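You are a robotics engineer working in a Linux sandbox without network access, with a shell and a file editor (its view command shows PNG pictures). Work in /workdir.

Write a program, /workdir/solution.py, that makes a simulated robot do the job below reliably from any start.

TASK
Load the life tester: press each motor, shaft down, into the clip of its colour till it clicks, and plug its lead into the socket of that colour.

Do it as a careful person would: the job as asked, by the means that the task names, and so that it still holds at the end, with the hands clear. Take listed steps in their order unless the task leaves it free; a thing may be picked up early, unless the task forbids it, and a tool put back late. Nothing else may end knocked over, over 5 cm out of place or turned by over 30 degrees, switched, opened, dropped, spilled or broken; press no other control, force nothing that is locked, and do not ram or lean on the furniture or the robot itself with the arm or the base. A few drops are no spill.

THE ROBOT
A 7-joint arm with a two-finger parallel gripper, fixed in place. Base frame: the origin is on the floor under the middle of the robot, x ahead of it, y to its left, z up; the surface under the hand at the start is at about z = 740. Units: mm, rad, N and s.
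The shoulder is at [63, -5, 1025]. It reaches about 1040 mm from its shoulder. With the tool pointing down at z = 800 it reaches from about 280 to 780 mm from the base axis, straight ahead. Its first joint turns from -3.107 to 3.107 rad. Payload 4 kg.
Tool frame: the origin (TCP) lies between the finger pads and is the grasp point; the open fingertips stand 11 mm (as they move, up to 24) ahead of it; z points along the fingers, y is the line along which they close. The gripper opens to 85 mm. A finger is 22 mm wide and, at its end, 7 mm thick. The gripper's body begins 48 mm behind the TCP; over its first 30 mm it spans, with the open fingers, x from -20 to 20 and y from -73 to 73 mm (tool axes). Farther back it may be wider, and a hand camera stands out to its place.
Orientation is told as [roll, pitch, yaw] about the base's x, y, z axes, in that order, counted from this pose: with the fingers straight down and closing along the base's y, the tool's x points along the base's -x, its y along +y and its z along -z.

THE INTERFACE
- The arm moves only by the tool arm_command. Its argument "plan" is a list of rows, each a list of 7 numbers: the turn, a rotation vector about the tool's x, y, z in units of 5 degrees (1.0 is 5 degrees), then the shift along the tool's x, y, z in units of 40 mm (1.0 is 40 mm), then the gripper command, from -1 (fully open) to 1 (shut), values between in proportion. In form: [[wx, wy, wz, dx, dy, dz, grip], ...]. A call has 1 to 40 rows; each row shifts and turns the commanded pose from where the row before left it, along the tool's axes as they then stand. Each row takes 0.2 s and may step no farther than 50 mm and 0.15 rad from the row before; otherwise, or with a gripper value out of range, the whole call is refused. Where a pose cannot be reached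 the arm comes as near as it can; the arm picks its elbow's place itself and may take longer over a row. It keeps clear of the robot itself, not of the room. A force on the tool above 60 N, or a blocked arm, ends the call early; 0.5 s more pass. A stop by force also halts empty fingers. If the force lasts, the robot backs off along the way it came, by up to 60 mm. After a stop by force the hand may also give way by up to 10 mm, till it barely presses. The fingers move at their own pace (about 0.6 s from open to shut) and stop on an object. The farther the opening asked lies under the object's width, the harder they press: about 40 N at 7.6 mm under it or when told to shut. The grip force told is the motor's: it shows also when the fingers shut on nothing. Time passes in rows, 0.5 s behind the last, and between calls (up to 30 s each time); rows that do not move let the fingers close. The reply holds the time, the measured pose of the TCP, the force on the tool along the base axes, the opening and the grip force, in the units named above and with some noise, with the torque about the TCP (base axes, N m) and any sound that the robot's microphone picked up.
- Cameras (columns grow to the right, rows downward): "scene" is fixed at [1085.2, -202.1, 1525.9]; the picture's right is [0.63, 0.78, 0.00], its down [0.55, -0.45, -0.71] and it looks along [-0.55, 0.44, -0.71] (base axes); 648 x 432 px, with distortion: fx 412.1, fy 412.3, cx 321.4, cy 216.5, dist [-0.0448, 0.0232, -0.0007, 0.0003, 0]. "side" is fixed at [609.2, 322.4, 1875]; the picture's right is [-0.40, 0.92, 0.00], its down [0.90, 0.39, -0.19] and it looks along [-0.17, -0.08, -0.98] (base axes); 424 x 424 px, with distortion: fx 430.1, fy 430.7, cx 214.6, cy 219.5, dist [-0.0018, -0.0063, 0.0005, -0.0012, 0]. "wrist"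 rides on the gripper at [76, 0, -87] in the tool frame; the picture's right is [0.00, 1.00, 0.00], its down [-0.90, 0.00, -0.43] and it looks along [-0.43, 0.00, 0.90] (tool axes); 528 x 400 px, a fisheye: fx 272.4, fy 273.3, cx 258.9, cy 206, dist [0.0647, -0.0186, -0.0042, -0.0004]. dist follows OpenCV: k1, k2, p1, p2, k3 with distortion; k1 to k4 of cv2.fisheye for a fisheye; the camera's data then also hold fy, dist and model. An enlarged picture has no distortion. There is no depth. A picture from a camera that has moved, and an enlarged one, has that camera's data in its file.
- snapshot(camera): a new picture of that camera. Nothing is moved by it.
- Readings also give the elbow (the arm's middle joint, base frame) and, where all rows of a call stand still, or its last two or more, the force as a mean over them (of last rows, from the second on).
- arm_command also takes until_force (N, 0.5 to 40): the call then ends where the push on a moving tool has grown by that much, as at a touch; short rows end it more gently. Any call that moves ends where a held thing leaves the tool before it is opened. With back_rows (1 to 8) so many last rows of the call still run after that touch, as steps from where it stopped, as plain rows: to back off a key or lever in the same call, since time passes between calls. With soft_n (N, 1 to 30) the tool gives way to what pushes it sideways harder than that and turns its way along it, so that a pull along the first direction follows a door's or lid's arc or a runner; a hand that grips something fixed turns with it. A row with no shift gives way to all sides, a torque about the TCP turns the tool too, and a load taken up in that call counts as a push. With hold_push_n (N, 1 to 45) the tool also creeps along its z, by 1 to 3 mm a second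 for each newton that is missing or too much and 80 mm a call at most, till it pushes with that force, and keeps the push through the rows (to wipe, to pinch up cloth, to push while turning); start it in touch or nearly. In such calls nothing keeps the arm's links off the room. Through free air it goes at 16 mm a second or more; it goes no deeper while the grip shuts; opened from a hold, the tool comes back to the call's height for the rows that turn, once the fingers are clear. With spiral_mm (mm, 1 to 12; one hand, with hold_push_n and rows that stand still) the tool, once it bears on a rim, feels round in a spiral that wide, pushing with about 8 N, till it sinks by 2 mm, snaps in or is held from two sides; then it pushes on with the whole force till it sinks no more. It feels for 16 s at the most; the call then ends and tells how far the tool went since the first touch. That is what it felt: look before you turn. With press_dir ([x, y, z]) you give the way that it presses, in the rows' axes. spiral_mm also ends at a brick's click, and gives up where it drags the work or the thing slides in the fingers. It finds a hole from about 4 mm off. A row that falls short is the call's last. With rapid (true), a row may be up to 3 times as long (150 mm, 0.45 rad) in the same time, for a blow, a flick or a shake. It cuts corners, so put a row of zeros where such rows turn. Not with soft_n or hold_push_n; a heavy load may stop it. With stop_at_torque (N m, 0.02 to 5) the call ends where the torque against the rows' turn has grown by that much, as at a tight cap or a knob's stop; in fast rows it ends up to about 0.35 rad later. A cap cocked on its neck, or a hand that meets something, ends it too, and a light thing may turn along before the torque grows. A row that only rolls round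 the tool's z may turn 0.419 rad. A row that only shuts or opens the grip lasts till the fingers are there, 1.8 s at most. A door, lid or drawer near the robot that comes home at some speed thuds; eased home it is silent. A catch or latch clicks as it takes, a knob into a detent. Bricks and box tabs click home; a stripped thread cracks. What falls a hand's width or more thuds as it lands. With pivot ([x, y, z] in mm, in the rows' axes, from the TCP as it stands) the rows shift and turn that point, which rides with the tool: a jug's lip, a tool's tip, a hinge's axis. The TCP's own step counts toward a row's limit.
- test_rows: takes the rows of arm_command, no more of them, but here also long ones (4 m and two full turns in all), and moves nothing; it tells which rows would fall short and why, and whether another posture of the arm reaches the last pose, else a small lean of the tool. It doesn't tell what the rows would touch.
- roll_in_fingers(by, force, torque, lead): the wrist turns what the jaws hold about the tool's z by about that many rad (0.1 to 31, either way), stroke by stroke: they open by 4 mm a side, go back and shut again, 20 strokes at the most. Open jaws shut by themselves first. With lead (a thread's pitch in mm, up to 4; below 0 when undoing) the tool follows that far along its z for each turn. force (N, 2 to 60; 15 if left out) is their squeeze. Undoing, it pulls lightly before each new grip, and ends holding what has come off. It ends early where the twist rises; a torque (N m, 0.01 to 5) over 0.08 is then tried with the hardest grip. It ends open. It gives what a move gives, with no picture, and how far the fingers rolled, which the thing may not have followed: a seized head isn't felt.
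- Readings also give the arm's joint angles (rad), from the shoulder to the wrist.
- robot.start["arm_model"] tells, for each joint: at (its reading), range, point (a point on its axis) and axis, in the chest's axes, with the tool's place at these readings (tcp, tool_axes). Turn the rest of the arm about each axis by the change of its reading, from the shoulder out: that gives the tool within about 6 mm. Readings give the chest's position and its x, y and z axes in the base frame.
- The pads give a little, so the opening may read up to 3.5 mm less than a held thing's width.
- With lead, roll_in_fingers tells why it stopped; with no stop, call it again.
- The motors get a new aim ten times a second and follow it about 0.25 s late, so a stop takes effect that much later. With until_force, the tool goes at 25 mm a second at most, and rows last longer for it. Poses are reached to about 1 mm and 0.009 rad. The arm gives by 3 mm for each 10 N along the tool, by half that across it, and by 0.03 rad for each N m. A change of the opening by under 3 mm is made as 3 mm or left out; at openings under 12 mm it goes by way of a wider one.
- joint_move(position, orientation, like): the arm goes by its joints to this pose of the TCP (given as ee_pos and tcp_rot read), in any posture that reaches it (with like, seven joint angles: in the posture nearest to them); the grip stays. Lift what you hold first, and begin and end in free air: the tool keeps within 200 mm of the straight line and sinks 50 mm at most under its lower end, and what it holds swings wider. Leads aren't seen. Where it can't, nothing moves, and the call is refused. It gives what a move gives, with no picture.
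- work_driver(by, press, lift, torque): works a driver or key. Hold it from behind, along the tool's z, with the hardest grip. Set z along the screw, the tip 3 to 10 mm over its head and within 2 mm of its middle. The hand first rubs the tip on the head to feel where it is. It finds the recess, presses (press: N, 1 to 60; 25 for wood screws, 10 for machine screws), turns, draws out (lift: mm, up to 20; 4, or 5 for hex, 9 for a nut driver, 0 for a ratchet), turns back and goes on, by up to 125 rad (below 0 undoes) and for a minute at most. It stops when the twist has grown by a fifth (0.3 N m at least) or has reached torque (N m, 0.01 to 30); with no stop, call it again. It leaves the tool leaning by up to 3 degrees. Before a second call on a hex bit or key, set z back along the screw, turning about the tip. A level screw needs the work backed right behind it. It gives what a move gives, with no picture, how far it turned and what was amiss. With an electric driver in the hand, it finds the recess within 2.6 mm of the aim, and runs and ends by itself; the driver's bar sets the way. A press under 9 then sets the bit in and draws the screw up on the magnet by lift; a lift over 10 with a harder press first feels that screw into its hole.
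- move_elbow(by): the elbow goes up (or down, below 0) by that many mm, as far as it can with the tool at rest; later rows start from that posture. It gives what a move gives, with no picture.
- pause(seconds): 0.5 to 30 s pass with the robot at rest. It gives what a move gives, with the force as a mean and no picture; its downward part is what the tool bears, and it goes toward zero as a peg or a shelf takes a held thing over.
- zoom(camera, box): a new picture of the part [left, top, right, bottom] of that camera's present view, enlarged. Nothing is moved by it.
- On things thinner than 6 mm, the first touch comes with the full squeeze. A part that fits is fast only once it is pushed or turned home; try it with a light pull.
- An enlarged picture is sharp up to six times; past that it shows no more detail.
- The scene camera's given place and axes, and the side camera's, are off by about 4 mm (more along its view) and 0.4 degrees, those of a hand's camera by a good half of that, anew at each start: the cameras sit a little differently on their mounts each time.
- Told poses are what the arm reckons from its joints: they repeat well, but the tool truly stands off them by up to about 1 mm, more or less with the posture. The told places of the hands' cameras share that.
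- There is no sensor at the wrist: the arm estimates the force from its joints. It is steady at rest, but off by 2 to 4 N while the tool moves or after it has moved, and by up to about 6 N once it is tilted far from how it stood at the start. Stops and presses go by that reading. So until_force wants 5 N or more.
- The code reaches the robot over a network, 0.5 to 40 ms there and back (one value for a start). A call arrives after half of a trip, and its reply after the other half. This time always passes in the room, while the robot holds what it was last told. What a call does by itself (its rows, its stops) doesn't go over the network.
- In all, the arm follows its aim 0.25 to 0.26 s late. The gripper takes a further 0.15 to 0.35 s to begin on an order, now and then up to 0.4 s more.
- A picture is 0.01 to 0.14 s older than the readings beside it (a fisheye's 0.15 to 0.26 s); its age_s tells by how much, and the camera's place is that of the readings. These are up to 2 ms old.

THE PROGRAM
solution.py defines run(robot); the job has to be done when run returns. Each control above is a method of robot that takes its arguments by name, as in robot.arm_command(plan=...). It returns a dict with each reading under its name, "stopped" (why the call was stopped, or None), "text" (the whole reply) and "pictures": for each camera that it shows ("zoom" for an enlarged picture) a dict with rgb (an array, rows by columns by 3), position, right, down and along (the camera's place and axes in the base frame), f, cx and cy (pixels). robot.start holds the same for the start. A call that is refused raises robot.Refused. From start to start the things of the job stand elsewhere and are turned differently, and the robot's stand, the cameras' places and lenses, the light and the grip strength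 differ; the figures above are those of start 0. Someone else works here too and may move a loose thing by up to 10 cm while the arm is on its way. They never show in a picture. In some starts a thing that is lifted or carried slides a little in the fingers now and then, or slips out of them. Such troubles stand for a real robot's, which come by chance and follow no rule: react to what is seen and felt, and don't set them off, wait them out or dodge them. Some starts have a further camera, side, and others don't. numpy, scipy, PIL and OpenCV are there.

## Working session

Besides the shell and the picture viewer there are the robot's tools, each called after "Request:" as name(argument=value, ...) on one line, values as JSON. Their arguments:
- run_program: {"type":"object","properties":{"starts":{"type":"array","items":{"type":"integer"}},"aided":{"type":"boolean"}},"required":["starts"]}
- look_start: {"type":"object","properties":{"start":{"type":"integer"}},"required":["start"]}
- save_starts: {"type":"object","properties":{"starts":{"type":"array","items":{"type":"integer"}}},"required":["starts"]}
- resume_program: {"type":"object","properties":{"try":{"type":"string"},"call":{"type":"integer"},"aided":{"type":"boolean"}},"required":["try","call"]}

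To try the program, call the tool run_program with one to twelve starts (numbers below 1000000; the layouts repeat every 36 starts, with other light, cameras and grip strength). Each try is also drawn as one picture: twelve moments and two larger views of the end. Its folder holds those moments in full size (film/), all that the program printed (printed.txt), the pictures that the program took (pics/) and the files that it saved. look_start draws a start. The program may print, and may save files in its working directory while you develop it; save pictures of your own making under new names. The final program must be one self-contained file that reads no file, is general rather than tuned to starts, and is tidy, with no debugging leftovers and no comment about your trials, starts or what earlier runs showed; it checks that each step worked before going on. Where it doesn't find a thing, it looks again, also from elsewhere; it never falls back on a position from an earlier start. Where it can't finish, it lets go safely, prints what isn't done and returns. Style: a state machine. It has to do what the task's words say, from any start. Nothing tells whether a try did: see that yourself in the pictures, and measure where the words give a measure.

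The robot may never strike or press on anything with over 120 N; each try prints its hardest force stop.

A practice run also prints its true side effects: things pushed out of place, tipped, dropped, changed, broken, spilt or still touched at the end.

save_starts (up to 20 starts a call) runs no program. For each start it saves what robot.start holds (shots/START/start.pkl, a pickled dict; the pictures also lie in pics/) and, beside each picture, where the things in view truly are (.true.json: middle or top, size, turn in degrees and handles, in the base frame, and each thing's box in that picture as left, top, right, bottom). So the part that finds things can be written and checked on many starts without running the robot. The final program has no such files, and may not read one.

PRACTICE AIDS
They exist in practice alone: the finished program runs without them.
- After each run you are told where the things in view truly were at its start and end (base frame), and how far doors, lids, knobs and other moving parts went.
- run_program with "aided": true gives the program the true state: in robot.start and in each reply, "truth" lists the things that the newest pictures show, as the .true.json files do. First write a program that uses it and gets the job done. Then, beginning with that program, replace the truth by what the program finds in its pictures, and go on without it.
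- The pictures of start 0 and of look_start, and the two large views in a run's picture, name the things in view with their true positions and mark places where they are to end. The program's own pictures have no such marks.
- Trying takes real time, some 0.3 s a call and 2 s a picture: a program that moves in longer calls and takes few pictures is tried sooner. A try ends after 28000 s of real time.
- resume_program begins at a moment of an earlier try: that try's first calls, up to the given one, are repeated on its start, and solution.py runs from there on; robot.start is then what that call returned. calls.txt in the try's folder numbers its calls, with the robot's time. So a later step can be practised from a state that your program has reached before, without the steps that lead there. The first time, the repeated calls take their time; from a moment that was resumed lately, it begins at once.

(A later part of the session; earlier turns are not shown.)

View /workdir/tmp/a.png

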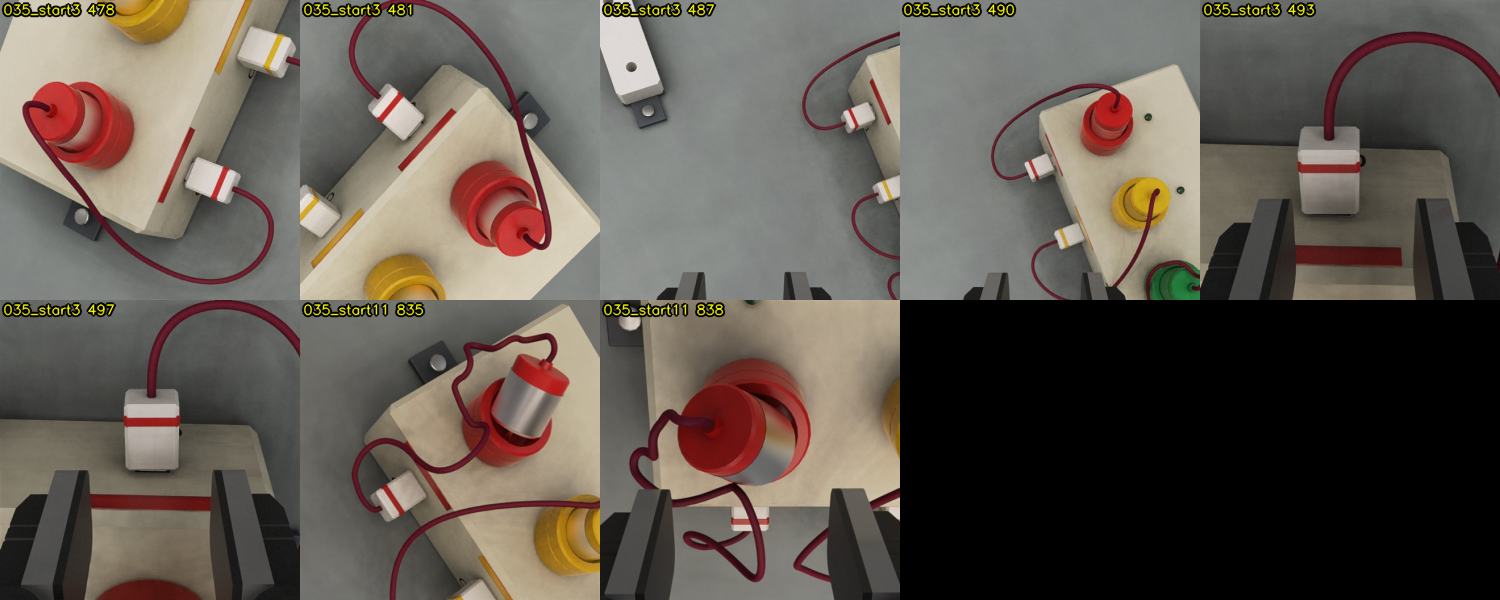

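```bash
cd /workdir && wc -l src/*.py && cat src/g_job.py
```

```text
   84 src/a_base.py
  158 src/b_shapes.py
  205 src/c_view.py
  181 src/d_find.py
  244 src/e_arm.py
  351 src/f_plan.py
  608 src/g_job.py
   39 src/z_log.py
 1870 total


# ---------------------------------------------------------------- the job

Sighting = namedtuple("Sighting", "pose match view")
LOOSE, STANDING, SEATED, PLUGGED = range(4)
SURVEY = [(-170, -340), (-170, 0), (-170, 340), (70, 340), (70, -340), (190, 0), (220, 300), (220, -300)]
PLUG_PLACES = [(-140, 0), (-90, 130), (-90, -130), (40, 0), (40, 150), (40, -150), (160, 0)]
# From where a plug is brought along the tester's face to brush a lead off its socket: toward the done side, and up.
DETOURS = np.array([(-36, 0), (0, 28), (36, 0)])
MOST_SETBACKS = 15


class Channel:
    """How far the motor and the plug of one colour are, and what went wrong with them."""

    def __init__(self, colour):
        self.colour, self.stage, self.sightings = colour, LOOSE, []
        self.failed, self.setbacks, self.shifts = Counter(), 0, 0
        self.twist, self.last_place, self.tethered = 0.0, None, False
        self.pressed = self.inspected = None

    @property
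    def motor(self):
        """Where its loose motor most likely lies."""
        return self.sightings[0].pose if self.stage == LOOSE and self.sightings else None

    @property
    def side(self):
        """From which side to look: another one after each setback."""
        return (0, 1.1, -1.1)[self.setbacks % 3]

    def reach(self, stage):
        self.stage, self.shifts, self.sightings = stage, 0, []
        self.failed.clear()


class Job:
    """A state machine: each state is a method that gives the next one."""

    def __init__(self, robot):
        self.start, self.arm = robot.start, Arm(robot)
        self.channels = [Channel(colour) for colour in COLOURS]
        self.tester = self.relief = self.planner = None
        self.channel = self.shape = self.thing = self.plan = self.onward = self.held = None
        self.retreat = []

    # -------- helpers

    @property
    def colour(self):
        return self.channel.colour

    def at_stage(self, *stages):
        return [channel for channel in self.channels if channel.stage in stages]

    def look(self, point, distance, field, **how):
        """Takes a picture, and notes the things and the loose motors in it."""
        view = self.arm.look(point, distance, field, **how)
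        self.relief.note(view)
        for channel in self.at_stage(LOOSE):
            kept = [old for old in channel.sightings if not view.shows(motor_bulk(old.pose, 10)).all()]
            new = [Sighting(pose, match, view) for pose, match in find_motors(view, channel.colour)
                   if match > 0.27 and self.tester.on_bench(pose([13, 0, 0]), 5)]
            channel.sightings = sorted(kept + new, key=lambda sighting: -sighting.match)
        return view

    def make_room(self, own):
        lying = [motor_bulk(other.motor) for other in self.channels if other.motor and other is not self.channel]
        standing = [motor_bulk(self.tester.seated(other.colour)) for other in self.at_stage(STANDING, SEATED, PLUGGED)]
        self.relief.prepare(own, lying, standing)

    def hinders(self, other, channel):
        """Whether another motor lies where this channel's lead has to go."""
        return (other is not channel and other.motor is not None and other.setbacks < 3 and other.shifts < 2
                and channel.stage == LOOSE and self.tester.in_lane(channel.colour, other.motor(grid((0, 27)))).any())

    def done_side(self):
        """The side of the present clip (1 for the tester's left) where leads are least in the way of later work."""
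        y = self.tester.clips[self.colour]
        to_come = [self.tester.clips[other.colour] - y for other in self.at_stage(LOOSE, STANDING, SEATED)]
        return -np.sign(sum(1 / off for off in to_come if off))

    def doubt(self, channel):
        """A count that goes up whenever a motor or plug that was home may have come out."""
        return self.arm.heard["pop"] + channel.setbacks // 3

    def holding(self):
        return self.arm.width > self.plan.grip.width - 4

    def can_follow(self, *path):
        """Whether the arm can go on along a path, with room for the hand at its end."""
        spare, _ = self.arm.joints.rate([[station_of(self.arm.aim, path[0][3]), *path]], self.arm.posture)
        room = self.relief.clearance(path[-1:], self.plan.grip.width)
        dbg('  can', spare * 10, room)  #dbg
        return spare[0] > 0 and room[0] > -2

    def let_go(self, back=35):
        """Opens the fingers and draws them back."""
        self.arm.grip(self.plan.grip.opening)
        self.arm.move(drawn_back(self.arm.station, back), step=15)

    def setback(self, why):
        """Counts a failed step against the present colour."""
        dbg('SETBACK', self.colour, why, self.arm.width)  #dbg
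        self.channel.setbacks += 1
        return self.choose

    # -------- states: the tester

    def find_tester(self):
        arm, pictures = self.arm, self.start["pictures"]
        place = camera_place(View(pictures["wrist"], arm.tool(CAMERA)), arm.tool)
        arm.camera = CAMERA if place is None else place
        rows = [clip_row(View(picture)) for picture in pictures.values()]
        places = [rough_tester(row).p for row in sorted(filter(None, rows), key=lambda row: -len(row[1]))]
        places += [600 * level(bearing) + UP * (BENCH + RIM_HEIGHT) for bearing in (0, 0.5, -0.5, 1, -1)]
        while places and self.tester is None:
            view = arm.look(places.pop(0), 380, 480, side=1.4)
            row = clip_row(view)
            if row and len(row[1]) < len(COLOURS):
                view = arm.look(rough_tester(row).p, 450, 640, side=1.0)
                row = clip_row(view)
            if row and len(row[1]) == len(COLOURS):
                self.tester = self.measure_tester(view, row)
        if self.tester is None:
            return None
        self.relief = Relief(self.tester)
        self.planner = Planner(arm.joints, self.tester, self.relief)
        side = 1 if wrap(heading_of(self.tester.pose.p) - self.tester.pose.heading) > -0.1 else -1
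        self.channels.sort(key=lambda channel: -side * self.tester.clips[channel.colour])
        return self.survey

    def measure_tester(self, view, row):
        """Fits the clips in two opposite views, so that the camera's errors cancel, and reads the sockets' stripes."""
        pose, steps = rough_tester(row), np.arange(-8, 8.1)
        order = sorted(COLOURS, key=lambda colour: -pose.local(row[1][colour])[1])
        views, clips = [view, self.arm.look(pose.p, 380, 480, side=-1.4)], clips_shape(order, SLOTS)
        fits = [fit([v], clips, slide(v, clips, pose, grid(steps, steps))[0], (3, 3, 1, 0, 0, 0.02), (3, 2, 1, 0.7))
                for v in views]
        dbg('tester', [(p.p, round(p.heading, 4), round(s, 2)) for p, s in fits])  #dbg
        good = [pose for pose, share in fits if share > 0.6]
        if not good:
            return None
        pose = upright([*np.mean([p.p[:2] for p in good], 0), BENCH + RIM_HEIGHT], heading_of(sum(p.R[:, 0] for p in good)))
        face = pose.nudged([FACE, 0, SOCKET_HEIGHT - RIM_HEIGHT, 0, 0, 0])
        view = self.arm.look(face.p, 420, 440, lean=0.6 * pose.R[:, 0])
        matches = [[slide(view, socket_shape(colour), face, grid([0], [y], steps / 2) @ pose.R.T)[1] for y in SLOTS]
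                   for colour in order]
        dbg('sockets', np.array(matches).argmax(1), np.array(matches).max(1))  #dbg
        sockets = SLOTS[linear_sum_assignment(matches, maximize=True)[1]]
        return Tester(pose, dict(zip(order, SLOTS)), dict(zip(order, sockets)))

    def survey(self):
        for x, y in SURVEY[:5]:
            self.look(self.tester.pose([x, y, 10 - RIM_HEIGHT]), 420, 450)
        return self.choose

    def choose(self):
        """Finishes one channel after the other, along the row as far as the lanes before them are clear."""
        def rank(channel):
            hindered = any(self.hinders(other, channel) for other in self.channels)
            hinders = any(self.hinders(channel, other) for other in self.channels)
            return channel.setbacks // 3 * (channel.stage != STANDING), channel.stage == LOOSE, hindered, hindered and not hinders

        hopeful = [channel for channel in self.at_stage(LOOSE, STANDING, SEATED) if channel.setbacks < MOST_SETBACKS]
        if not hopeful:
            return self.inspect
        self.channel = channel = min(hopeful, key=rank)
        if channel.stage == LOOSE:
            return self.find_plug if channel.tethered and channel.setbacks % 3 < 2 else self.find_motor
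        return self.find_plug if channel.stage == SEATED and channel.pressed == self.doubt(channel) else self.turn_motor

    # -------- taking things up

    def hover(self, refind):
        """Goes over the thing as planned and gives where it is seen from there, if it is."""
        arm, plan, was = self.arm, self.plan, self.thing.pose
        dbg('plan', self.colour, len(plan.path), round(float(plan.cost), 1), np.array(plan.grip[1:]), 'turn', round(float(plan.path[-1][3] - plan.path[0][3]), 1), 'lean', round(float(wrap(plan.path[-1][3] - self.tester.pose.heading - np.pi)), 2))  #dbg
        if not arm.go_over(plan.path[0], plan.posture):
            return None
        arm.opening = plan.grip.opening
        if not arm.move(shifted(plan.path[1], UP * 42), rest=2):
            return None
        seen, match = refind(arm.zoom(was([plan.grip.along, 0, 0]), 85), self.colour, was)
        dbg('hover', was.local(seen.p), round(seen.p[2], 1), 'pitch', round(-seen.R[2, 0], 2), 'roll', round(roll_of(seen), 2), round(match, 2))  #dbg
        return seen if match > 0.5 * self.thing.match else None

    def take(self, seen, play=None, stroke=None):
        """Grips the thing and tells whether it is held: square between the pads, if the play of its width is given."""
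        arm, grip = self.arm, self.plan.grip
        grasp = seen and grasp_at(seen, grip)
        if grasp is None:
            return False
        if stroke:
            arm.opening = WIDE_CAGE
            arm.adjust(stroke[0], step=6)
            *tipping, righted = arm.aims(*stroke[1:])
            arm.move(*tipping, step=1.5, rest=1, until_force=22)
            arm.grip(CAGE)
            arm.move(righted, step=1.5, angle=0.06, rest=1, until_force=22)
        else:
            arm.adjust(shifted(grasp, UP * 28))
            arm.adjust(grasp, until_force=8)
        dbg('down', arm.tool.p - grasp[:3], arm.force)  #dbg
        if arm.tool.p[2] > grasp[2] + 2.5:
            return False
        self.held = arm.tool.inverse() * seen
        arm.grip(0)
        dbg('width', arm.width)  #dbg
        if play is None:
            return self.holding() and arm.width < grip.width + 13
        across = self.held.R[:, 1]
        square = Rot.align_vectors([[0, np.sign(across[1]), 0]], [across])[0].as_matrix()
        self.held = Pose(self.held.p * [1, 0, 1], square @ self.held.R)
        return abs(arm.width - grip.width) < play

    def missed(self):
        """The grip didn't take: lets go, and makes the next try a different one."""
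        self.channel.failed.update([self.plan.grip[2:]] + ["direct"] * (self.arm.opening == 0 and self.holding()))
        self.arm.grip(self.plan.grip.opening)
        return self.setback("missed")

    def see_held(self, view, least, most):
        """Finds the thing in the fingers anew; tells whether it is there with the pads reaching so far along it."""
        keep('held', (self.shape.paints, self.held.p, self.held.R))  #dbg
        held = self.holding() and in_fingers(view, self.shape, self.held)
        self.held = held or self.held
        dbg('reach', held and round(pads_reach(held, self.plan.grip.width), 1))  #dbg
        return bool(held) and least < pads_reach(held, self.plan.grip.width) < most

    def set_down(self, station):
        """Lowers what is held till it touches or is there, and lets go."""
        for _ in range(3):
            height = self.arm.tool.p[2]
            if self.arm.move(station, step=10, until_force=8) or height - self.arm.tool.p[2] < 2:
                break
        self.channel.last_place = self.arm.tool(self.held.p)
        if self.channel.stage == LOOSE:
            self.channel.sightings = [Sighting(self.arm.tool * self.held, 0, None)]
        self.let_go()

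    def dropped(self):
        """A carry was cut short: takes what is still held back to a free place and sets it down."""
        if self.holding():
            self.arm.move(*self.retreat[:-1], step=20, until_force=15)
        self.set_down(self.retreat[-1] if self.holding() else self.arm.station)
        return self.setback("dropped")

    def moved_aside(self):
        del self.channel.failed["direct"]
        self.channel.shifts += 1
        return self.choose if self.channel.shifts < 2 else self.setback("moved again")

    # -------- states: motors

    def find_motor(self):
        channel = self.channel
        for _ in range(4):
            if not channel.sightings:
                break
            hint = channel.sightings.pop(0).pose([12, 0, 0])
            hint[2] = BENCH + MOTOR_RADIUS
            view = self.look(hint, 290, 210, side=channel.side)
            best = next((seen for seen in channel.sightings if seen.view is view), None)
            dbg('motor', self.colour, hint, best and (best.pose.p, round(best.match, 2)))  #dbg
            if best and best.match > 0.35 and np.linalg.norm(best.pose([12, 0, 0]) - hint) < 45:
                self.thing, self.shape, channel.last_place = best, motor_shape(self.colour), hint
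                return self.plan_motor
            if not best:
                self.look(hint, 420, 400)
        return self.search_motor

    def search_motor(self):
        self.channel.sightings = []
        places = [self.tester.pose([x, y, 10 - RIM_HEIGHT]) for x, y in SURVEY]
        for place in sorted(places, key=lambda p: np.linalg.norm(p - self.arm.tool.p)):
            self.look(place, 420, 450, side=self.channel.side)
            if any(seen.match > 0.36 for seen in self.channel.sightings):
                self.channel.failed["search"] += 1
                if self.channel.failed["search"] % 3:
                    return self.find_motor
                break
        self.channel.setbacks += 1
        dbg('SETBACK', self.colour, 'not found')  #dbg
        return self.find_plug

    def plan_motor(self):
        channel, motor = self.channel, self.thing.pose
        self.make_room(motor_bulk(motor, 1.5))
        deadlock = any(self.hinders(o, channel) for o in self.channels) and any(self.hinders(channel, o) for o in self.channels)
        direct = self.thing.match > 0.5 and not channel.failed["direct"] and not deadlock
        waiting = [other.colour for other in self.at_stage(LOOSE) if other is not channel] * deadlock
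        direct = direct and self.planner.stand_motor(self.colour, motor, channel.failed, self.done_side())
< truncated lines 305-319 >
...ath[2], path[1]]
        return (arm.move(*path[2:4], until_force=10) and arm.move(path[4])
                and arm.travel(self.onward.path[0], self.onward.posture) and arm.stay(5) and self.holding())

    def lay_motor(self):
        path = self.onward.path
        self.retreat = path[2:]
        if not self.arm.move(*path[1:3], step=20, rest=1):
            return self.dropped
        self.set_down(path[3])
        return self.moved_aside

    def carry_motor(self):
        arm, path = self.arm, self.onward.path
        self.retreat = [path[2], at_height(path[2], BENCH + 20)]
        if not arm.move(*path[1:3], step=15):
            return self.dropped
        self.retreat.insert(0, path[3])
        return self.stand_motor if arm.move(path[3]) and arm.move(path[4], until_force=10, rest=2) else self.dropped

    def stand_motor(self):
        """Sets the motor into its clip's mouth."""
        arm, clip = self.arm, self.tester.clip(self.colour)
        for spiral in (4, 6, 9):
            view = arm.zoom(clip.p + UP * 20, 100)
            if not self.see_held(view, 4, 19):
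                break
            seen, share = fit([view], clips_shape([self.colour], [0]), clip, (1, 1, 0.7, 0, 0, 0), (3, 2, 1, 0.7))
            dbg('stand', 'clip', clip.local(seen.p), round(share, 2))  #dbg

            def sunk():
                x, y, z = seen.local(arm.tool(self.held([MOTOR_BODY, 0, 0])))
                dbg('  sunk', np.array([x, y, z]), arm.force)  #dbg
                return arm.clicked or (np.hypot(x, y) < 4.5 and -10.5 < z < -3.5)

            angles = shaft_down(self.held, arm.station[3])
            over, mouth, home = (station_with(seen.p + UP * z, angles, self.held.p) for z in (48, MOTOR_BODY + 4, CAP_LOOSE))
            if not self.can_follow(over, home):
                break
            arm.listen()
            arm.adjust(over, until_force=10)
            if arm.adjust(mouth, until_force=10):
                arm.move(shifted(arm.station, -17 * UP), step=1.5, until_force=8)
            if not sunk() and self.holding():
                arm.feel(-UP, spiral)
            if sunk() and self.holding():
                self.let_go(55)
                self.channel.twist, self.channel.last_place = wrap(clip.heading - angles[0]), clip.p
                self.channel.reach(SEATED if arm.clicked else STANDING)
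                return self.turn_motor
            arm.move(over, until_force=15, rest=2)
        return self.dropped

    def turn_motor(self):
        """Takes the standing motor from above and turns the twist out of its lead."""
        arm, channel, clip = self.arm, self.channel, self.tester.clip(self.colour)
        strokes = max(int(np.ceil(abs(channel.twist) / 1.15)), 1)
        self.plan = plan = self.planner.turn_motor(self.colour, channel.twist / strokes)
        if not (plan and arm.go_over(plan.path[0], plan.posture)):
            return self.setback("can't reach the clip")
        arm.opening = plan.grip.opening
        arm.move(shifted(plan.path[1], UP * 38), rest=2)
        clip, match = in_clip(arm.zoom(clip.p + UP * 10, 85), self.colour, clip)
        dbg('in clip', self.tester.clip(self.colour).local(clip.p), round(match, 2), 'twist', round(channel.twist, 2), plan.grip[4:])  #dbg
        start, end = (on_cap(clip, CAP_LOOSE, plan.grip, station[3]) for station in plan.path[1:3])
        above = shifted(end, UP * (plan.grip.along + 5) + 7 * np.sign(plan.grip.tilt) * level(end[3]))
        arm.adjust(shifted(start, UP * 28))
        arm.adjust(start, until_force=8)
        for left in reversed(range(strokes)):
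            arm.grip(0)
            dbg('width', arm.width, arm.force)  #dbg
            if not self.holding():
                self.let_go()
                channel.reach(LOOSE)
                return self.setback("no motor in the clip")
            if FORCE('unload', channel): channel.failed["press"] = 2  #dbg
            if channel.failed["press"] > 1:
                self.held = arm.tool.inverse() * clip * stood(CAP_LOOSE)
                return self.unload_motor
            arm.adjust(end, stop_at_torque=0.8)
            arm.grip(plan.grip.opening)
            arm.adjust(start if left else above)
        channel.twist = 0.0
        return self.press_motor

    def press_motor(self):
        """Presses the motor home with the fingertips, its lead between them."""
        arm, channel = self.arm, self.channel
        arm.listen()
        arm.grip(12.5)
        arm.push(-UP, 7)
        height = arm.tool(pads_shape(12.5).edges[0])[:, 2].min() - self.tester.pose.p[2]
        arm.move(shifted(arm.station, UP * 5))
        self.let_go(40)
        dbg('truth', TRUTH(self.colour + ' test'), arm.clicked, round(height, 1))  #dbg
        if not arm.clicked and (channel.stage == STANDING or height > CAP_HOME + 3.5):
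            channel.stage = STANDING
            channel.failed["press"] += 1
            return self.setback("no click")
        if channel.stage == STANDING:
            channel.reach(SEATED)
        channel.pressed = self.doubt(channel)
        return self.choose

    def unload_motor(self):
        """Pulls at a motor that gives no click: it is either fast already, or is laid down for a new try."""
        arm = self.arm
        if not (arm.move(shifted(arm.station, UP * 45), step=3, until_force=35) and self.holding()):
            self.let_go()
            self.channel.reach(SEATED)
            self.channel.pressed = self.doubt(self.channel)
            return self.choose
        self.channel.reach(LOOSE)
        before = shifted(arm.station, -110 * self.tester.pose.R[:, 0])
        self.retreat = [before, at_height(before, BENCH + 20)]
        return self.dropped

    # -------- states: plugs

    def find_plug(self):
        """Looks round the motor for its plug."""
        channel, clip = self.channel, self.tester.clip(self.colour)
        around = channel.last_place if channel.stage == LOOSE and channel.last_place is not None else clip.p
        for x, y in PLUG_PLACES:
            hint = Pose([*around[:2], BENCH + 6], clip.R)([x, y, 0])
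            for _ in range(2):
                lean = 0.35 * level(heading_of(clip.p - hint) + channel.side)
                view = self.look(hint, 290, 200 + 30 * (channel.setbacks % 3), side=channel.side, lean=lean)
                found = (one for one in find_plugs(view, self.colour) if self.tester.on_bench(one[0]([BAND, 0, 0]), -8))
                pose, match = next(found, (None, 0))
                dbg('plug', self.colour, pose and (clip.local(pose.p), round(wrap(pose.heading - clip.heading - np.pi), 2), round(roll_of(pose), 2)), round(match, 2))  #dbg
                if match < 0.35:
                    break
                if match > 0.45 and np.linalg.norm(pose.p - hint) < 70:
                    self.thing, self.shape = Sighting(pose, match, view), plug_shape(self.colour)
                    self.make_room(plug_bulk(pose, 3))
                    return self.hoist_motor if channel.stage == LOOSE else self.plan_plug
                hint = pose.p
        return self.setback("plug not found")

    def hoist_motor(self):
        """Lifts a motor by its plug, where the fingers can't get at it or the plug is still in its socket."""
        legs = self.planner.hoist_motor(self.thing.pose, self.channel.failed)
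        if not legs:
            return self.setback("no way to take it")
        self.plan, self.onward = legs
        if not self.take(self.hover(refind_plug)):
            return self.missed
        if self.channel.tethered:
            self.arm.move(shifted(self.arm.station, -35 * self.tester.pose.R[:, 0]), step=2, until_force=40)
            self.channel.tethered = False
        return self.lay_motor if self.lift() else self.dropped

    def plan_plug(self):
        """Takes the plug by its narrow sides where that can be done, else in any way to lay it in the open."""
        channel, plug = self.channel, self.thing.pose
        direct = channel.failed["direct"] < 2 and self.planner.insert_plug(self.colour, plug, channel.failed, self.done_side())
        self.plan = direct or self.planner.shift_plug(self.colour, plug, channel.failed)
        if not self.plan:
            del channel.failed["direct"]
            return self.setback("no way to take the plug")
        seen, stroke = self.hover(refind_plug), None
        ends = grid((-25, PLUG_NOSE))
        if seen and np.linalg.norm(self.tester.socket(self.colour).local(seen(ends)) - ends, axis=1).max() < 2.5:
            channel.reach(PLUGGED)
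            channel.inspected = self.doubt(channel)
            return self.choose
        if seen and self.thing.view and np.linalg.norm(seen(ends) - plug(ends), axis=1).max() > 12:
            self.thing = Sighting(seen, self.thing.match, None)
            self.make_room(np.vstack([plug_bulk(seen, 3), plug_bulk(plug, 3)]))
            return self.plan_plug
        if not direct:
            return self.shift_plug if self.take(seen) else self.missed
        if seen and abs(roll_of(seen)) > 0.4 and seen.p[2] < BENCH + 14 and abs(seen.R[2, 0]) < 0.3:
            seen, stroke = self.planner.roll_in(seen, self.plan.grip, channel.failed["roll"] % 2)
            channel.failed.update(roll=1, direct=0 if seen else 2)
            dbg('roll in', bool(seen))  #dbg
        return self.carry_plug if self.take(seen, 0.9, stroke) else self.missed

    def swing_plug(self):
        """Draws the plug off what it may lean on, lifts it, and turns it toward the tester."""
        arm, (grasp, clear, half, turned) = self.arm, self.plan.path[1:5]
        self.retreat = [clear, at_height(clear, BENCH + 25)]
        if not arm.move(shifted(arm.station, (clear - grasp)[:3] * [0.2, 0.2, 0]), clear, until_force=8):
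            return False
        self.retreat.insert(0, half)
        return arm.move(half, turned, step=15, rest=1)

    def shift_plug(self):
        if not self.swing_plug():
            return self.dropped
        self.set_down(self.plan.path[5])
        return self.moved_aside

    def carry_plug(self):
        if not self.swing_plug():
            return self.dropped
        self.retreat.insert(0, self.plan.path[4])
        return self.insert_plug if self.arm.move(self.plan.path[5], until_force=8, rest=2) else self.dropped

    def insert_plug(self):
        arm, failed, socket = self.arm, self.channel.failed, self.tester.socket(self.colour)
        way = socket.R[:, 0]
        for spiral in (0, 4, 7):
            view = arm.zoom(socket([-12, 0, 3]), 85)
            if not self.see_held(view, -13, -1.5):
                break
            seen, share = fit([view], socket_shape(self.colour), socket, (1, 1.5, 0.2, 0, 0, 0.003), (3, 2, 1, 0.7))
            dbg('insert', 'socket', socket.local(seen.p), round(share, 2), 'lead', lead_before(view, seen))  #dbg

            def at(x, y=0, z=0):
                return station_with(seen([x, y, z]), nose_level(self.held, socket.heading + np.pi), self.held.p)

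            def depth():
                dbg('  entered', seen.local(arm.tool(self.held([8, 0, 0]))), arm.force)  #dbg
                return seen.local(arm.tool(self.held([PLUG_NOSE, 0, 0])))[0]

            if not self.can_follow(at(-18), at(-12)):
                break
            arm.listen()
            arm.adjust(at(-18))
            if failed["click"] or lead_before(view, seen):
                y, z = DETOURS[failed["detour"] % len(DETOURS)] * [self.done_side() or 1, 1]
                failed["detour"] += 1
                arm.adjust(at(-40), at(-40, y, z), at(-11, y, z), at(-11, -0.3 * y, -0.3 * z), at(-11), step=8, until_force=8)
                arm.zoom(socket([-12, 0, 3]), 85)  #dbg
            arm.adjust(at(-12))
            arm.move(shifted(arm.station, 14 * way), step=1.5, until_force=8)
            if (depth() < 1.5 or spiral) and not arm.clicked:
                arm.feel(way, spiral or 3)
            if depth() > 1:
                arm.push(way, 6)
                if arm.clicked:
                    return self.plugged
                failed["click"] += 1
                if failed["click"] % 3 == 0:
                    return self.push_plug
            arm.move(at(-18), step=10, rest=2)
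        return self.dropped

    def push_plug(self):
        """Pushes a plug that slides in the pads home from behind, its lead between the fingertips."""
        arm, socket = self.arm, self.tester.socket(self.colour)
        way, grip = socket.R[:, 0], self.plan.grip._replace(along=-30, bite=8)
        arm.grip(22)
        if arm.move(grasp_at(socket, grip), step=4, until_force=8):
            arm.zoom(socket([-12, 0, 3]), 85)  #dbg
            arm.grip(6)
            if not arm.move(shifted(arm.station, 16 * way), step=1.5, until_force=8):
                arm.push(way, 6)
            arm.move(shifted(arm.station, -3 * way))
        if arm.clicked:
            return self.plugged
        self.let_go()
        return self.setback("no click")

    def plugged(self):
        self.let_go()
        dbg('truth', TRUTH(self.colour + '-'), self.arm.heard)  #dbg
        self.channel.reach(PLUGGED)
        self.channel.tethered = True
        return self.choose

    # -------- states: the end

    def inspect(self):
        """Presses each doubtful motor once more, looks at each finished channel, and takes up what has worked loose."""
        for self.channel in self.at_stage(SEATED, PLUGGED):
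            if self.channel.pressed != self.doubt(self.channel) and self.channel.setbacks < MOST_SETBACKS + 3:
                return self.turn_motor
        self.channel = channel = next((one for one in self.at_stage(PLUGGED) if one.inspected != self.doubt(one)), None)
        if channel is None:
            self.arm.rise()
            return None
        clip, socket = self.tester.clip(self.colour), self.tester.socket(self.colour)
        for side in (0, 1.1, -1.1):
            view = self.arm.look(socket([10, 0, 25]), 250, 130, side=side, lean=0.6 * clip.R[:, 0])
            seen, motor_match = in_clip(view, self.colour, clip)
            gap, match = in_socket(view, self.colour, Pose(socket.p + seen.p - clip.p, socket.R))
            dbg('seen', self.colour, round(motor_match, 2), round(gap, 1), round(match, 2))  #dbg
            if match > 0.2 and gap < 2.5:
                break
        else:
            channel.reach(SEATED)
            return self.setback("plug out")
        channel.inspected = self.doubt(channel)
        return self.turn_motor if motor_match < 0.55 else self.inspect


def run(robot):
    job = Job(robot)
    state = job.find_tester
    while state:
        dbg('>', state.__name__)  #dbg
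        state = state()
    for channel in job.channels:
        if channel.stage < SEATED:
            print(f"Not done: the {channel.colour} motor is not home in its clip.")
        if channel.stage < PLUGGED:
            print(f"Not done: the {channel.colour} lead is not plugged in.")
```

```bash
cd /workdir && cat src/e_arm.py
```

```text
# ---------------------------------------------------------------- the arm

# A station is a pose of the tool as (x, y, z, heading, roll, tilt). The heading is that of the camera's
# side, and the tilt swings the fingers from straight down toward it. A path is a list of stations.
FLIP = np.diag([1.0, -1.0, -1.0])
TRAVEL_HEIGHT = 930.0
SPARE = 0.12


def axes_at(stations):
    return Rot.from_euler("ZXY", np.asarray(stations)[..., 3:] * [1, 1, -1]).as_matrix() @ FLIP


def pose_at(station):
    return Pose(station[:3], axes_at(station))


def station_of(pose, near=0.0):
    heading, roll, pitch = Rot.from_matrix(pose.R @ FLIP).as_euler("ZXY")
    return np.array([*pose.p, near + wrap(heading - near), roll, -pitch])


def station_with(point, angles, held):
    """The station with these angles that brings a point of the tool's frame to this place."""
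    station = np.array([0, 0, 0, *angles], float)
    station[:3] = point - axes_at(station) @ held
    return station


def shifted(station, by):
    return station + [*by, 0, 0, 0]


def drawn_back(station, by):
    return shifted(station, -by * axes_at(station)[:, 2])


def at_height(station, z):
    return shifted(station, UP * (z - station[2]))


def steps_between(a, b, step, angle):
    gap = np.abs(b - a)
    return max(1, int(np.ceil(max(np.linalg.norm(gap[..., :3], axis=-1).max() / step,
                                  np.linalg.norm(gap[..., 3:], axis=-1).max() / angle))))


def tool_in(reply):
    return Pose(reply["ee_pos"], Rot.from_euler("xyz", reply["tcp_rot"]).as_matrix() * [-1, 1, -1])


class Joints:
    """The arm's kinematics, for many postures at once."""

    def __init__(self, start):
        model, chest = start["arm_model"], Pose(start["chest position"], np.array(start["chest axes"]).T)
        self.zero, (self.low, self.high) = np.array(model["at"]), np.array(model["range"]).T
        self.points, self.axes = chest(model["point"]), unit(np.array(model["axis"]) @ chest.R.T)
        self.tool = Pose(chest(model["tcp"]), tool_in(start).R)

    def forward(self, q):
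        R, shift, points, axes = np.eye(3)[None], np.zeros((len(q), 3)), [], []
        for point, axis, angles in zip(self.points, self.axes, (q - self.zero).T):
            points.append(R @ point + shift)
            axes.append(R @ axis + 0 * shift)
            R = R @ turn(np.outer(angles, axis))
            shift = points[-1] - R @ point
        return R @ self.tool.p + shift, R @ self.tool.R, np.stack(points, 1), np.stack(axes, 1)

    def follow(self, q, stations, rounds):
        """The postures that the least joint motion leads to, and what each has to spare to its limits."""
        aim = axes_at(stations)
        for _ in range(rounds):
            p, R, points, axes = self.forward(q)
            miss = np.hstack([(stations[:, :3] - p) / 300, Rot.from_matrix(aim @ R.transpose(0, 2, 1)).as_rotvec()])
            Jt = np.concatenate([np.cross(axes, p[:, None] - points) / 300, axes], 2)
            move = (Jt @ np.linalg.solve(Jt.transpose(0, 2, 1) @ Jt + 1e-3 * np.eye(6), miss[..., None]))[..., 0]
            q = np.clip(q + move / np.maximum(1, 2 * np.abs(move).max(1, keepdims=True)), self.low, self.high)
        off_base = (np.linalg.norm(points[:, 5, :2], axis=1) - 170) / 200
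        spare = np.minimum(np.minimum(q - self.low, self.high - q).min(1), off_base)
        return q, spare - 30 * np.linalg.norm(miss, axis=1)

    def seeds(self, stations):
        bearing = np.arctan2(stations[:, 1], stations[:, 0] - self.points[1, 0])
        twist = wrap(stations[:, 3] - bearing)
        twists = [np.clip(twist, -2.8, 2.8), np.where(np.abs(twist) > 2, -np.sign(twist) * 2.8, twist)]
        return np.array([np.stack(np.broadcast_arrays(bearing + swing / 2, 0.8, swing, 1.3, -0.6 * swing, 1.1, roll), 1)
                         for swing in (0, -0.55, 0.55, -1.1, 1.1) for roll in twists])

    def rate(self, paths, posture=None):
        """For each path: the least that the joints have to spare, and the posture to begin in."""
        paths = np.array(paths)
        first = self.seeds(paths[:, 0]) if posture is None else np.tile(posture, (1, len(paths), 1))
        many = np.tile(paths, (len(first), 1, 1))
        first, spare = self.follow(first.reshape(-1, 7), many[:, 0], 20)
        q = first.copy()
        for k in range(paths.shape[1] - 1):
            n = steps_between(paths[:, k], paths[:, k + 1], 100, 0.3)
            for share in np.arange(1, n + 1) / n:
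                live = spare > -0.1
                if live.any():
                    q[live], now = self.follow(q[live], many[live, k] * (1 - share) + many[live, k + 1] * share, 4)
                    spare[live] = np.minimum(spare[live], now)
        spare, first = spare.reshape(-1, len(paths)), first.reshape(-1, len(paths), 7)
        best = (np.minimum(spare, 0.45) - 0.05 * np.abs(first[..., 2])).argmax(0), np.arange(len(paths))
        return spare[best], first[best]


class Arm:
    """Moves the robot, keeps its newest readings and takes its pictures."""

    def __init__(self, robot):
        self.robot, self.joints = robot, Joints(robot.start)
        self.wrist, self.camera = View(robot.start["pictures"]["wrist"]), CAMERA
        self.opening, self.heard, self.tints = OPEN, Counter(), []
        self.note(robot.start)
        self.aim = self.tool

    def note(self, reply):
        self.tool, self.posture = tool_in(reply), np.array(reply["joint angles"])
        self.width, self.force = reply["width"], np.array(reply.get("mean force", reply["ft_force"]))
        text = reply.get("text", "")
        self.heard.update(re.findall("click|pop", " ".join(re.findall("heard:.*", text)).replace("snap", "click")))
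        cut_short = bool(reply.get("stopped")) or "out of reach" in text
        if cut_short or "now the measured one" in text:
            self.aim = self.tool
        return not cut_short

    @property
    def clicked(self):
        return self.heard["click"] > 0

    def listen(self):
        """Forgets the clicks heard so far."""
        self.heard["click"] = 0

    def row(self, to):
        step = self.aim.inverse() * to
        self.aim = to
        turned = Rot.from_matrix(step.R).as_rotvec()
        return [*(turned / np.radians(5)).tolist(), *(step.p / 40).tolist(), 1 - 2 * self.opening / OPEN]

    def move(self, *path, step=40.0, angle=0.12, rest=0, **options):
        """Goes along the path, always turning the short way, and tells whether it came to its end."""
        stations = [self.station]
        for to in path:
            to = station_of(pose_at(to), stations[-1][3])
            stations += list(np.linspace(stations[-1], to, steps_between(stations[-1], to, step, angle) + 1)[1:])
        stations = stations[1:] + stations[-1:] * rest
        for k in range(0, len(stations), 40):
            if not self.note(self.robot.arm_command(plan=[self.row(pose_at(s)) for s in stations[k:k + 40]], **options)):
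                return False
        return True

    def aims(self, *path):
        """These stations, made up for how far the tool now stands off its aim."""
        off = self.tool.inverse() * self.aim
        return [station_of(pose_at(to) * off) for to in path]

    def adjust(self, *path, **options):
        """A short and exact move."""
        return self.move(*self.aims(*path), rest=1, **options)

    def feel(self, way, spiral):
        """Feels round for a hole that lies along this way."""
        self.stay(3, hold_push_n=10, press_dir=(way @ self.aim.R).tolist(), spiral_mm=spiral)
        self.aim = self.tool

    def push(self, way, distance):
        """Pushes what is held along a way, harder and harder till it clicks, and eases off again."""
        self.move(shifted(self.station, way * (distance + 22)), step=2, until_force=34)
        dbg('  push', self.tool.p, self.force, self.clicked)  #dbg
        for _ in range(14):
            if self.clicked or -self.force @ way > 47 or not self.move(shifted(self.station, 3 * way), rest=1):
                break
        dbg('  push', self.tool.p, self.force, self.clicked)  #dbg
        for _ in range(4):
            if -self.force @ way > 6:
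                self.move(shifted(self.station, way * (self.force @ way) / 3.5), rest=1)
        dbg('  eased', self.tool.p, self.force, self.clicked)  #dbg

    def stay(self, rows=1, **options):
        return self.note(self.robot.arm_command(plan=[self.row(self.aim)] * rows, **options))

    def grip(self, opening):
        self.opening = opening
        self.stay()

    @property
    def station(self):
        return station_of(self.aim)

    def rise(self, z=TRAVEL_HEIGHT):
        return self.aim.p[2] > z - 2 or self.move(at_height(self.station, z), until_force=10)

    def travel(self, station, posture, splits=2):
        """Goes by the joints, high over the bench, and tells whether it got there."""
        pose = pose_at(station)
        try:
            reply = self.robot.joint_move(position=pose.p.tolist(), like=posture.tolist(),
                                          orientation=Rot.from_matrix(pose.R * [-1, 1, -1]).as_euler("xyz").tolist())
        except self.robot.Refused:
            between = (self.posture + posture)[None] / 2
            p, R, _, _ = self.joints.forward(between)
            halfway = at_height(station_of(Pose(p[0], R[0])), max(p[0, 2], TRAVEL_HEIGHT + 70))
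            between, _ = self.joints.follow(between, halfway[None], 10)
            return splits > 0 and self.travel(halfway, between[0], splits - 1) and self.travel(station, posture, splits - 1)
        self.aim = pose
        return self.note(reply)

    def go_over(self, station, posture):
        return self.rise() and self.travel(station, posture)

    def zoom(self, point, field, of_bench=False):
        """An enlarged picture of the hand's camera that spans about so many mm round a point."""
        self.wrist.pose = self.tool * Pose(self.camera, CAMERA_AXES)
        half = np.clip(self.wrist.focal[0] * np.arctan(field / 2 / np.linalg.norm(point - self.wrist.pose.p)), 40, 150)
        middle = np.clip(self.wrist.project(point), half, self.wrist.size - half)
        box = [int(v) for v in (*(middle - half), *(middle + half))]
        picture = self.robot.zoom(camera="wrist", box=box)["pictures"]["zoom"]
        if of_bench:
            self.tints.append(tint_of(picture))
        return View(picture, self.tool(self.camera), self.tool, self.width, np.median(self.tints, 0))

    def look(self, point, distance, field, side=0.0, lean=(0, 0, 0)):
        """A picture of a point from above, leaning about so, with the camera's side turned so far from outward."""
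        outward, options = heading_of(point), []
        for slant, off_axis, swing in product((0, 0.15, 0.3, 0.5, -0.15), (0.2, 0.42), (0, -1.2, 1.2, -2.3, 2.3)):
            ray = unit(level(outward) * np.tan(slant) + lean - UP)
            heading = outward + side + swing
            angles = (heading, np.arcsin(ray @ level(heading + np.pi / 2)),
                      np.arcsin(ray @ level(heading)) + 0.44 - off_axis)
            station = station_with(point - ray * distance, angles, self.camera)
            options.append((3 * abs(slant) + 0.15 * abs(swing) + 0.3 * off_axis,
                            at_height(station, max(station[2], TRAVEL_HEIGHT))))
        spare, postures = self.joints.rate([[station] for _, station in options])
        self.rise()
        for k in np.argsort([cost for cost, _ in options] + 20 * np.maximum(SPARE + 0.08 - spare, 0))[:3]:
            if self.travel(options[k][1], postures[k]):
                break
        self.stay()
        return self.zoom(point, field, of_bench=True)
```

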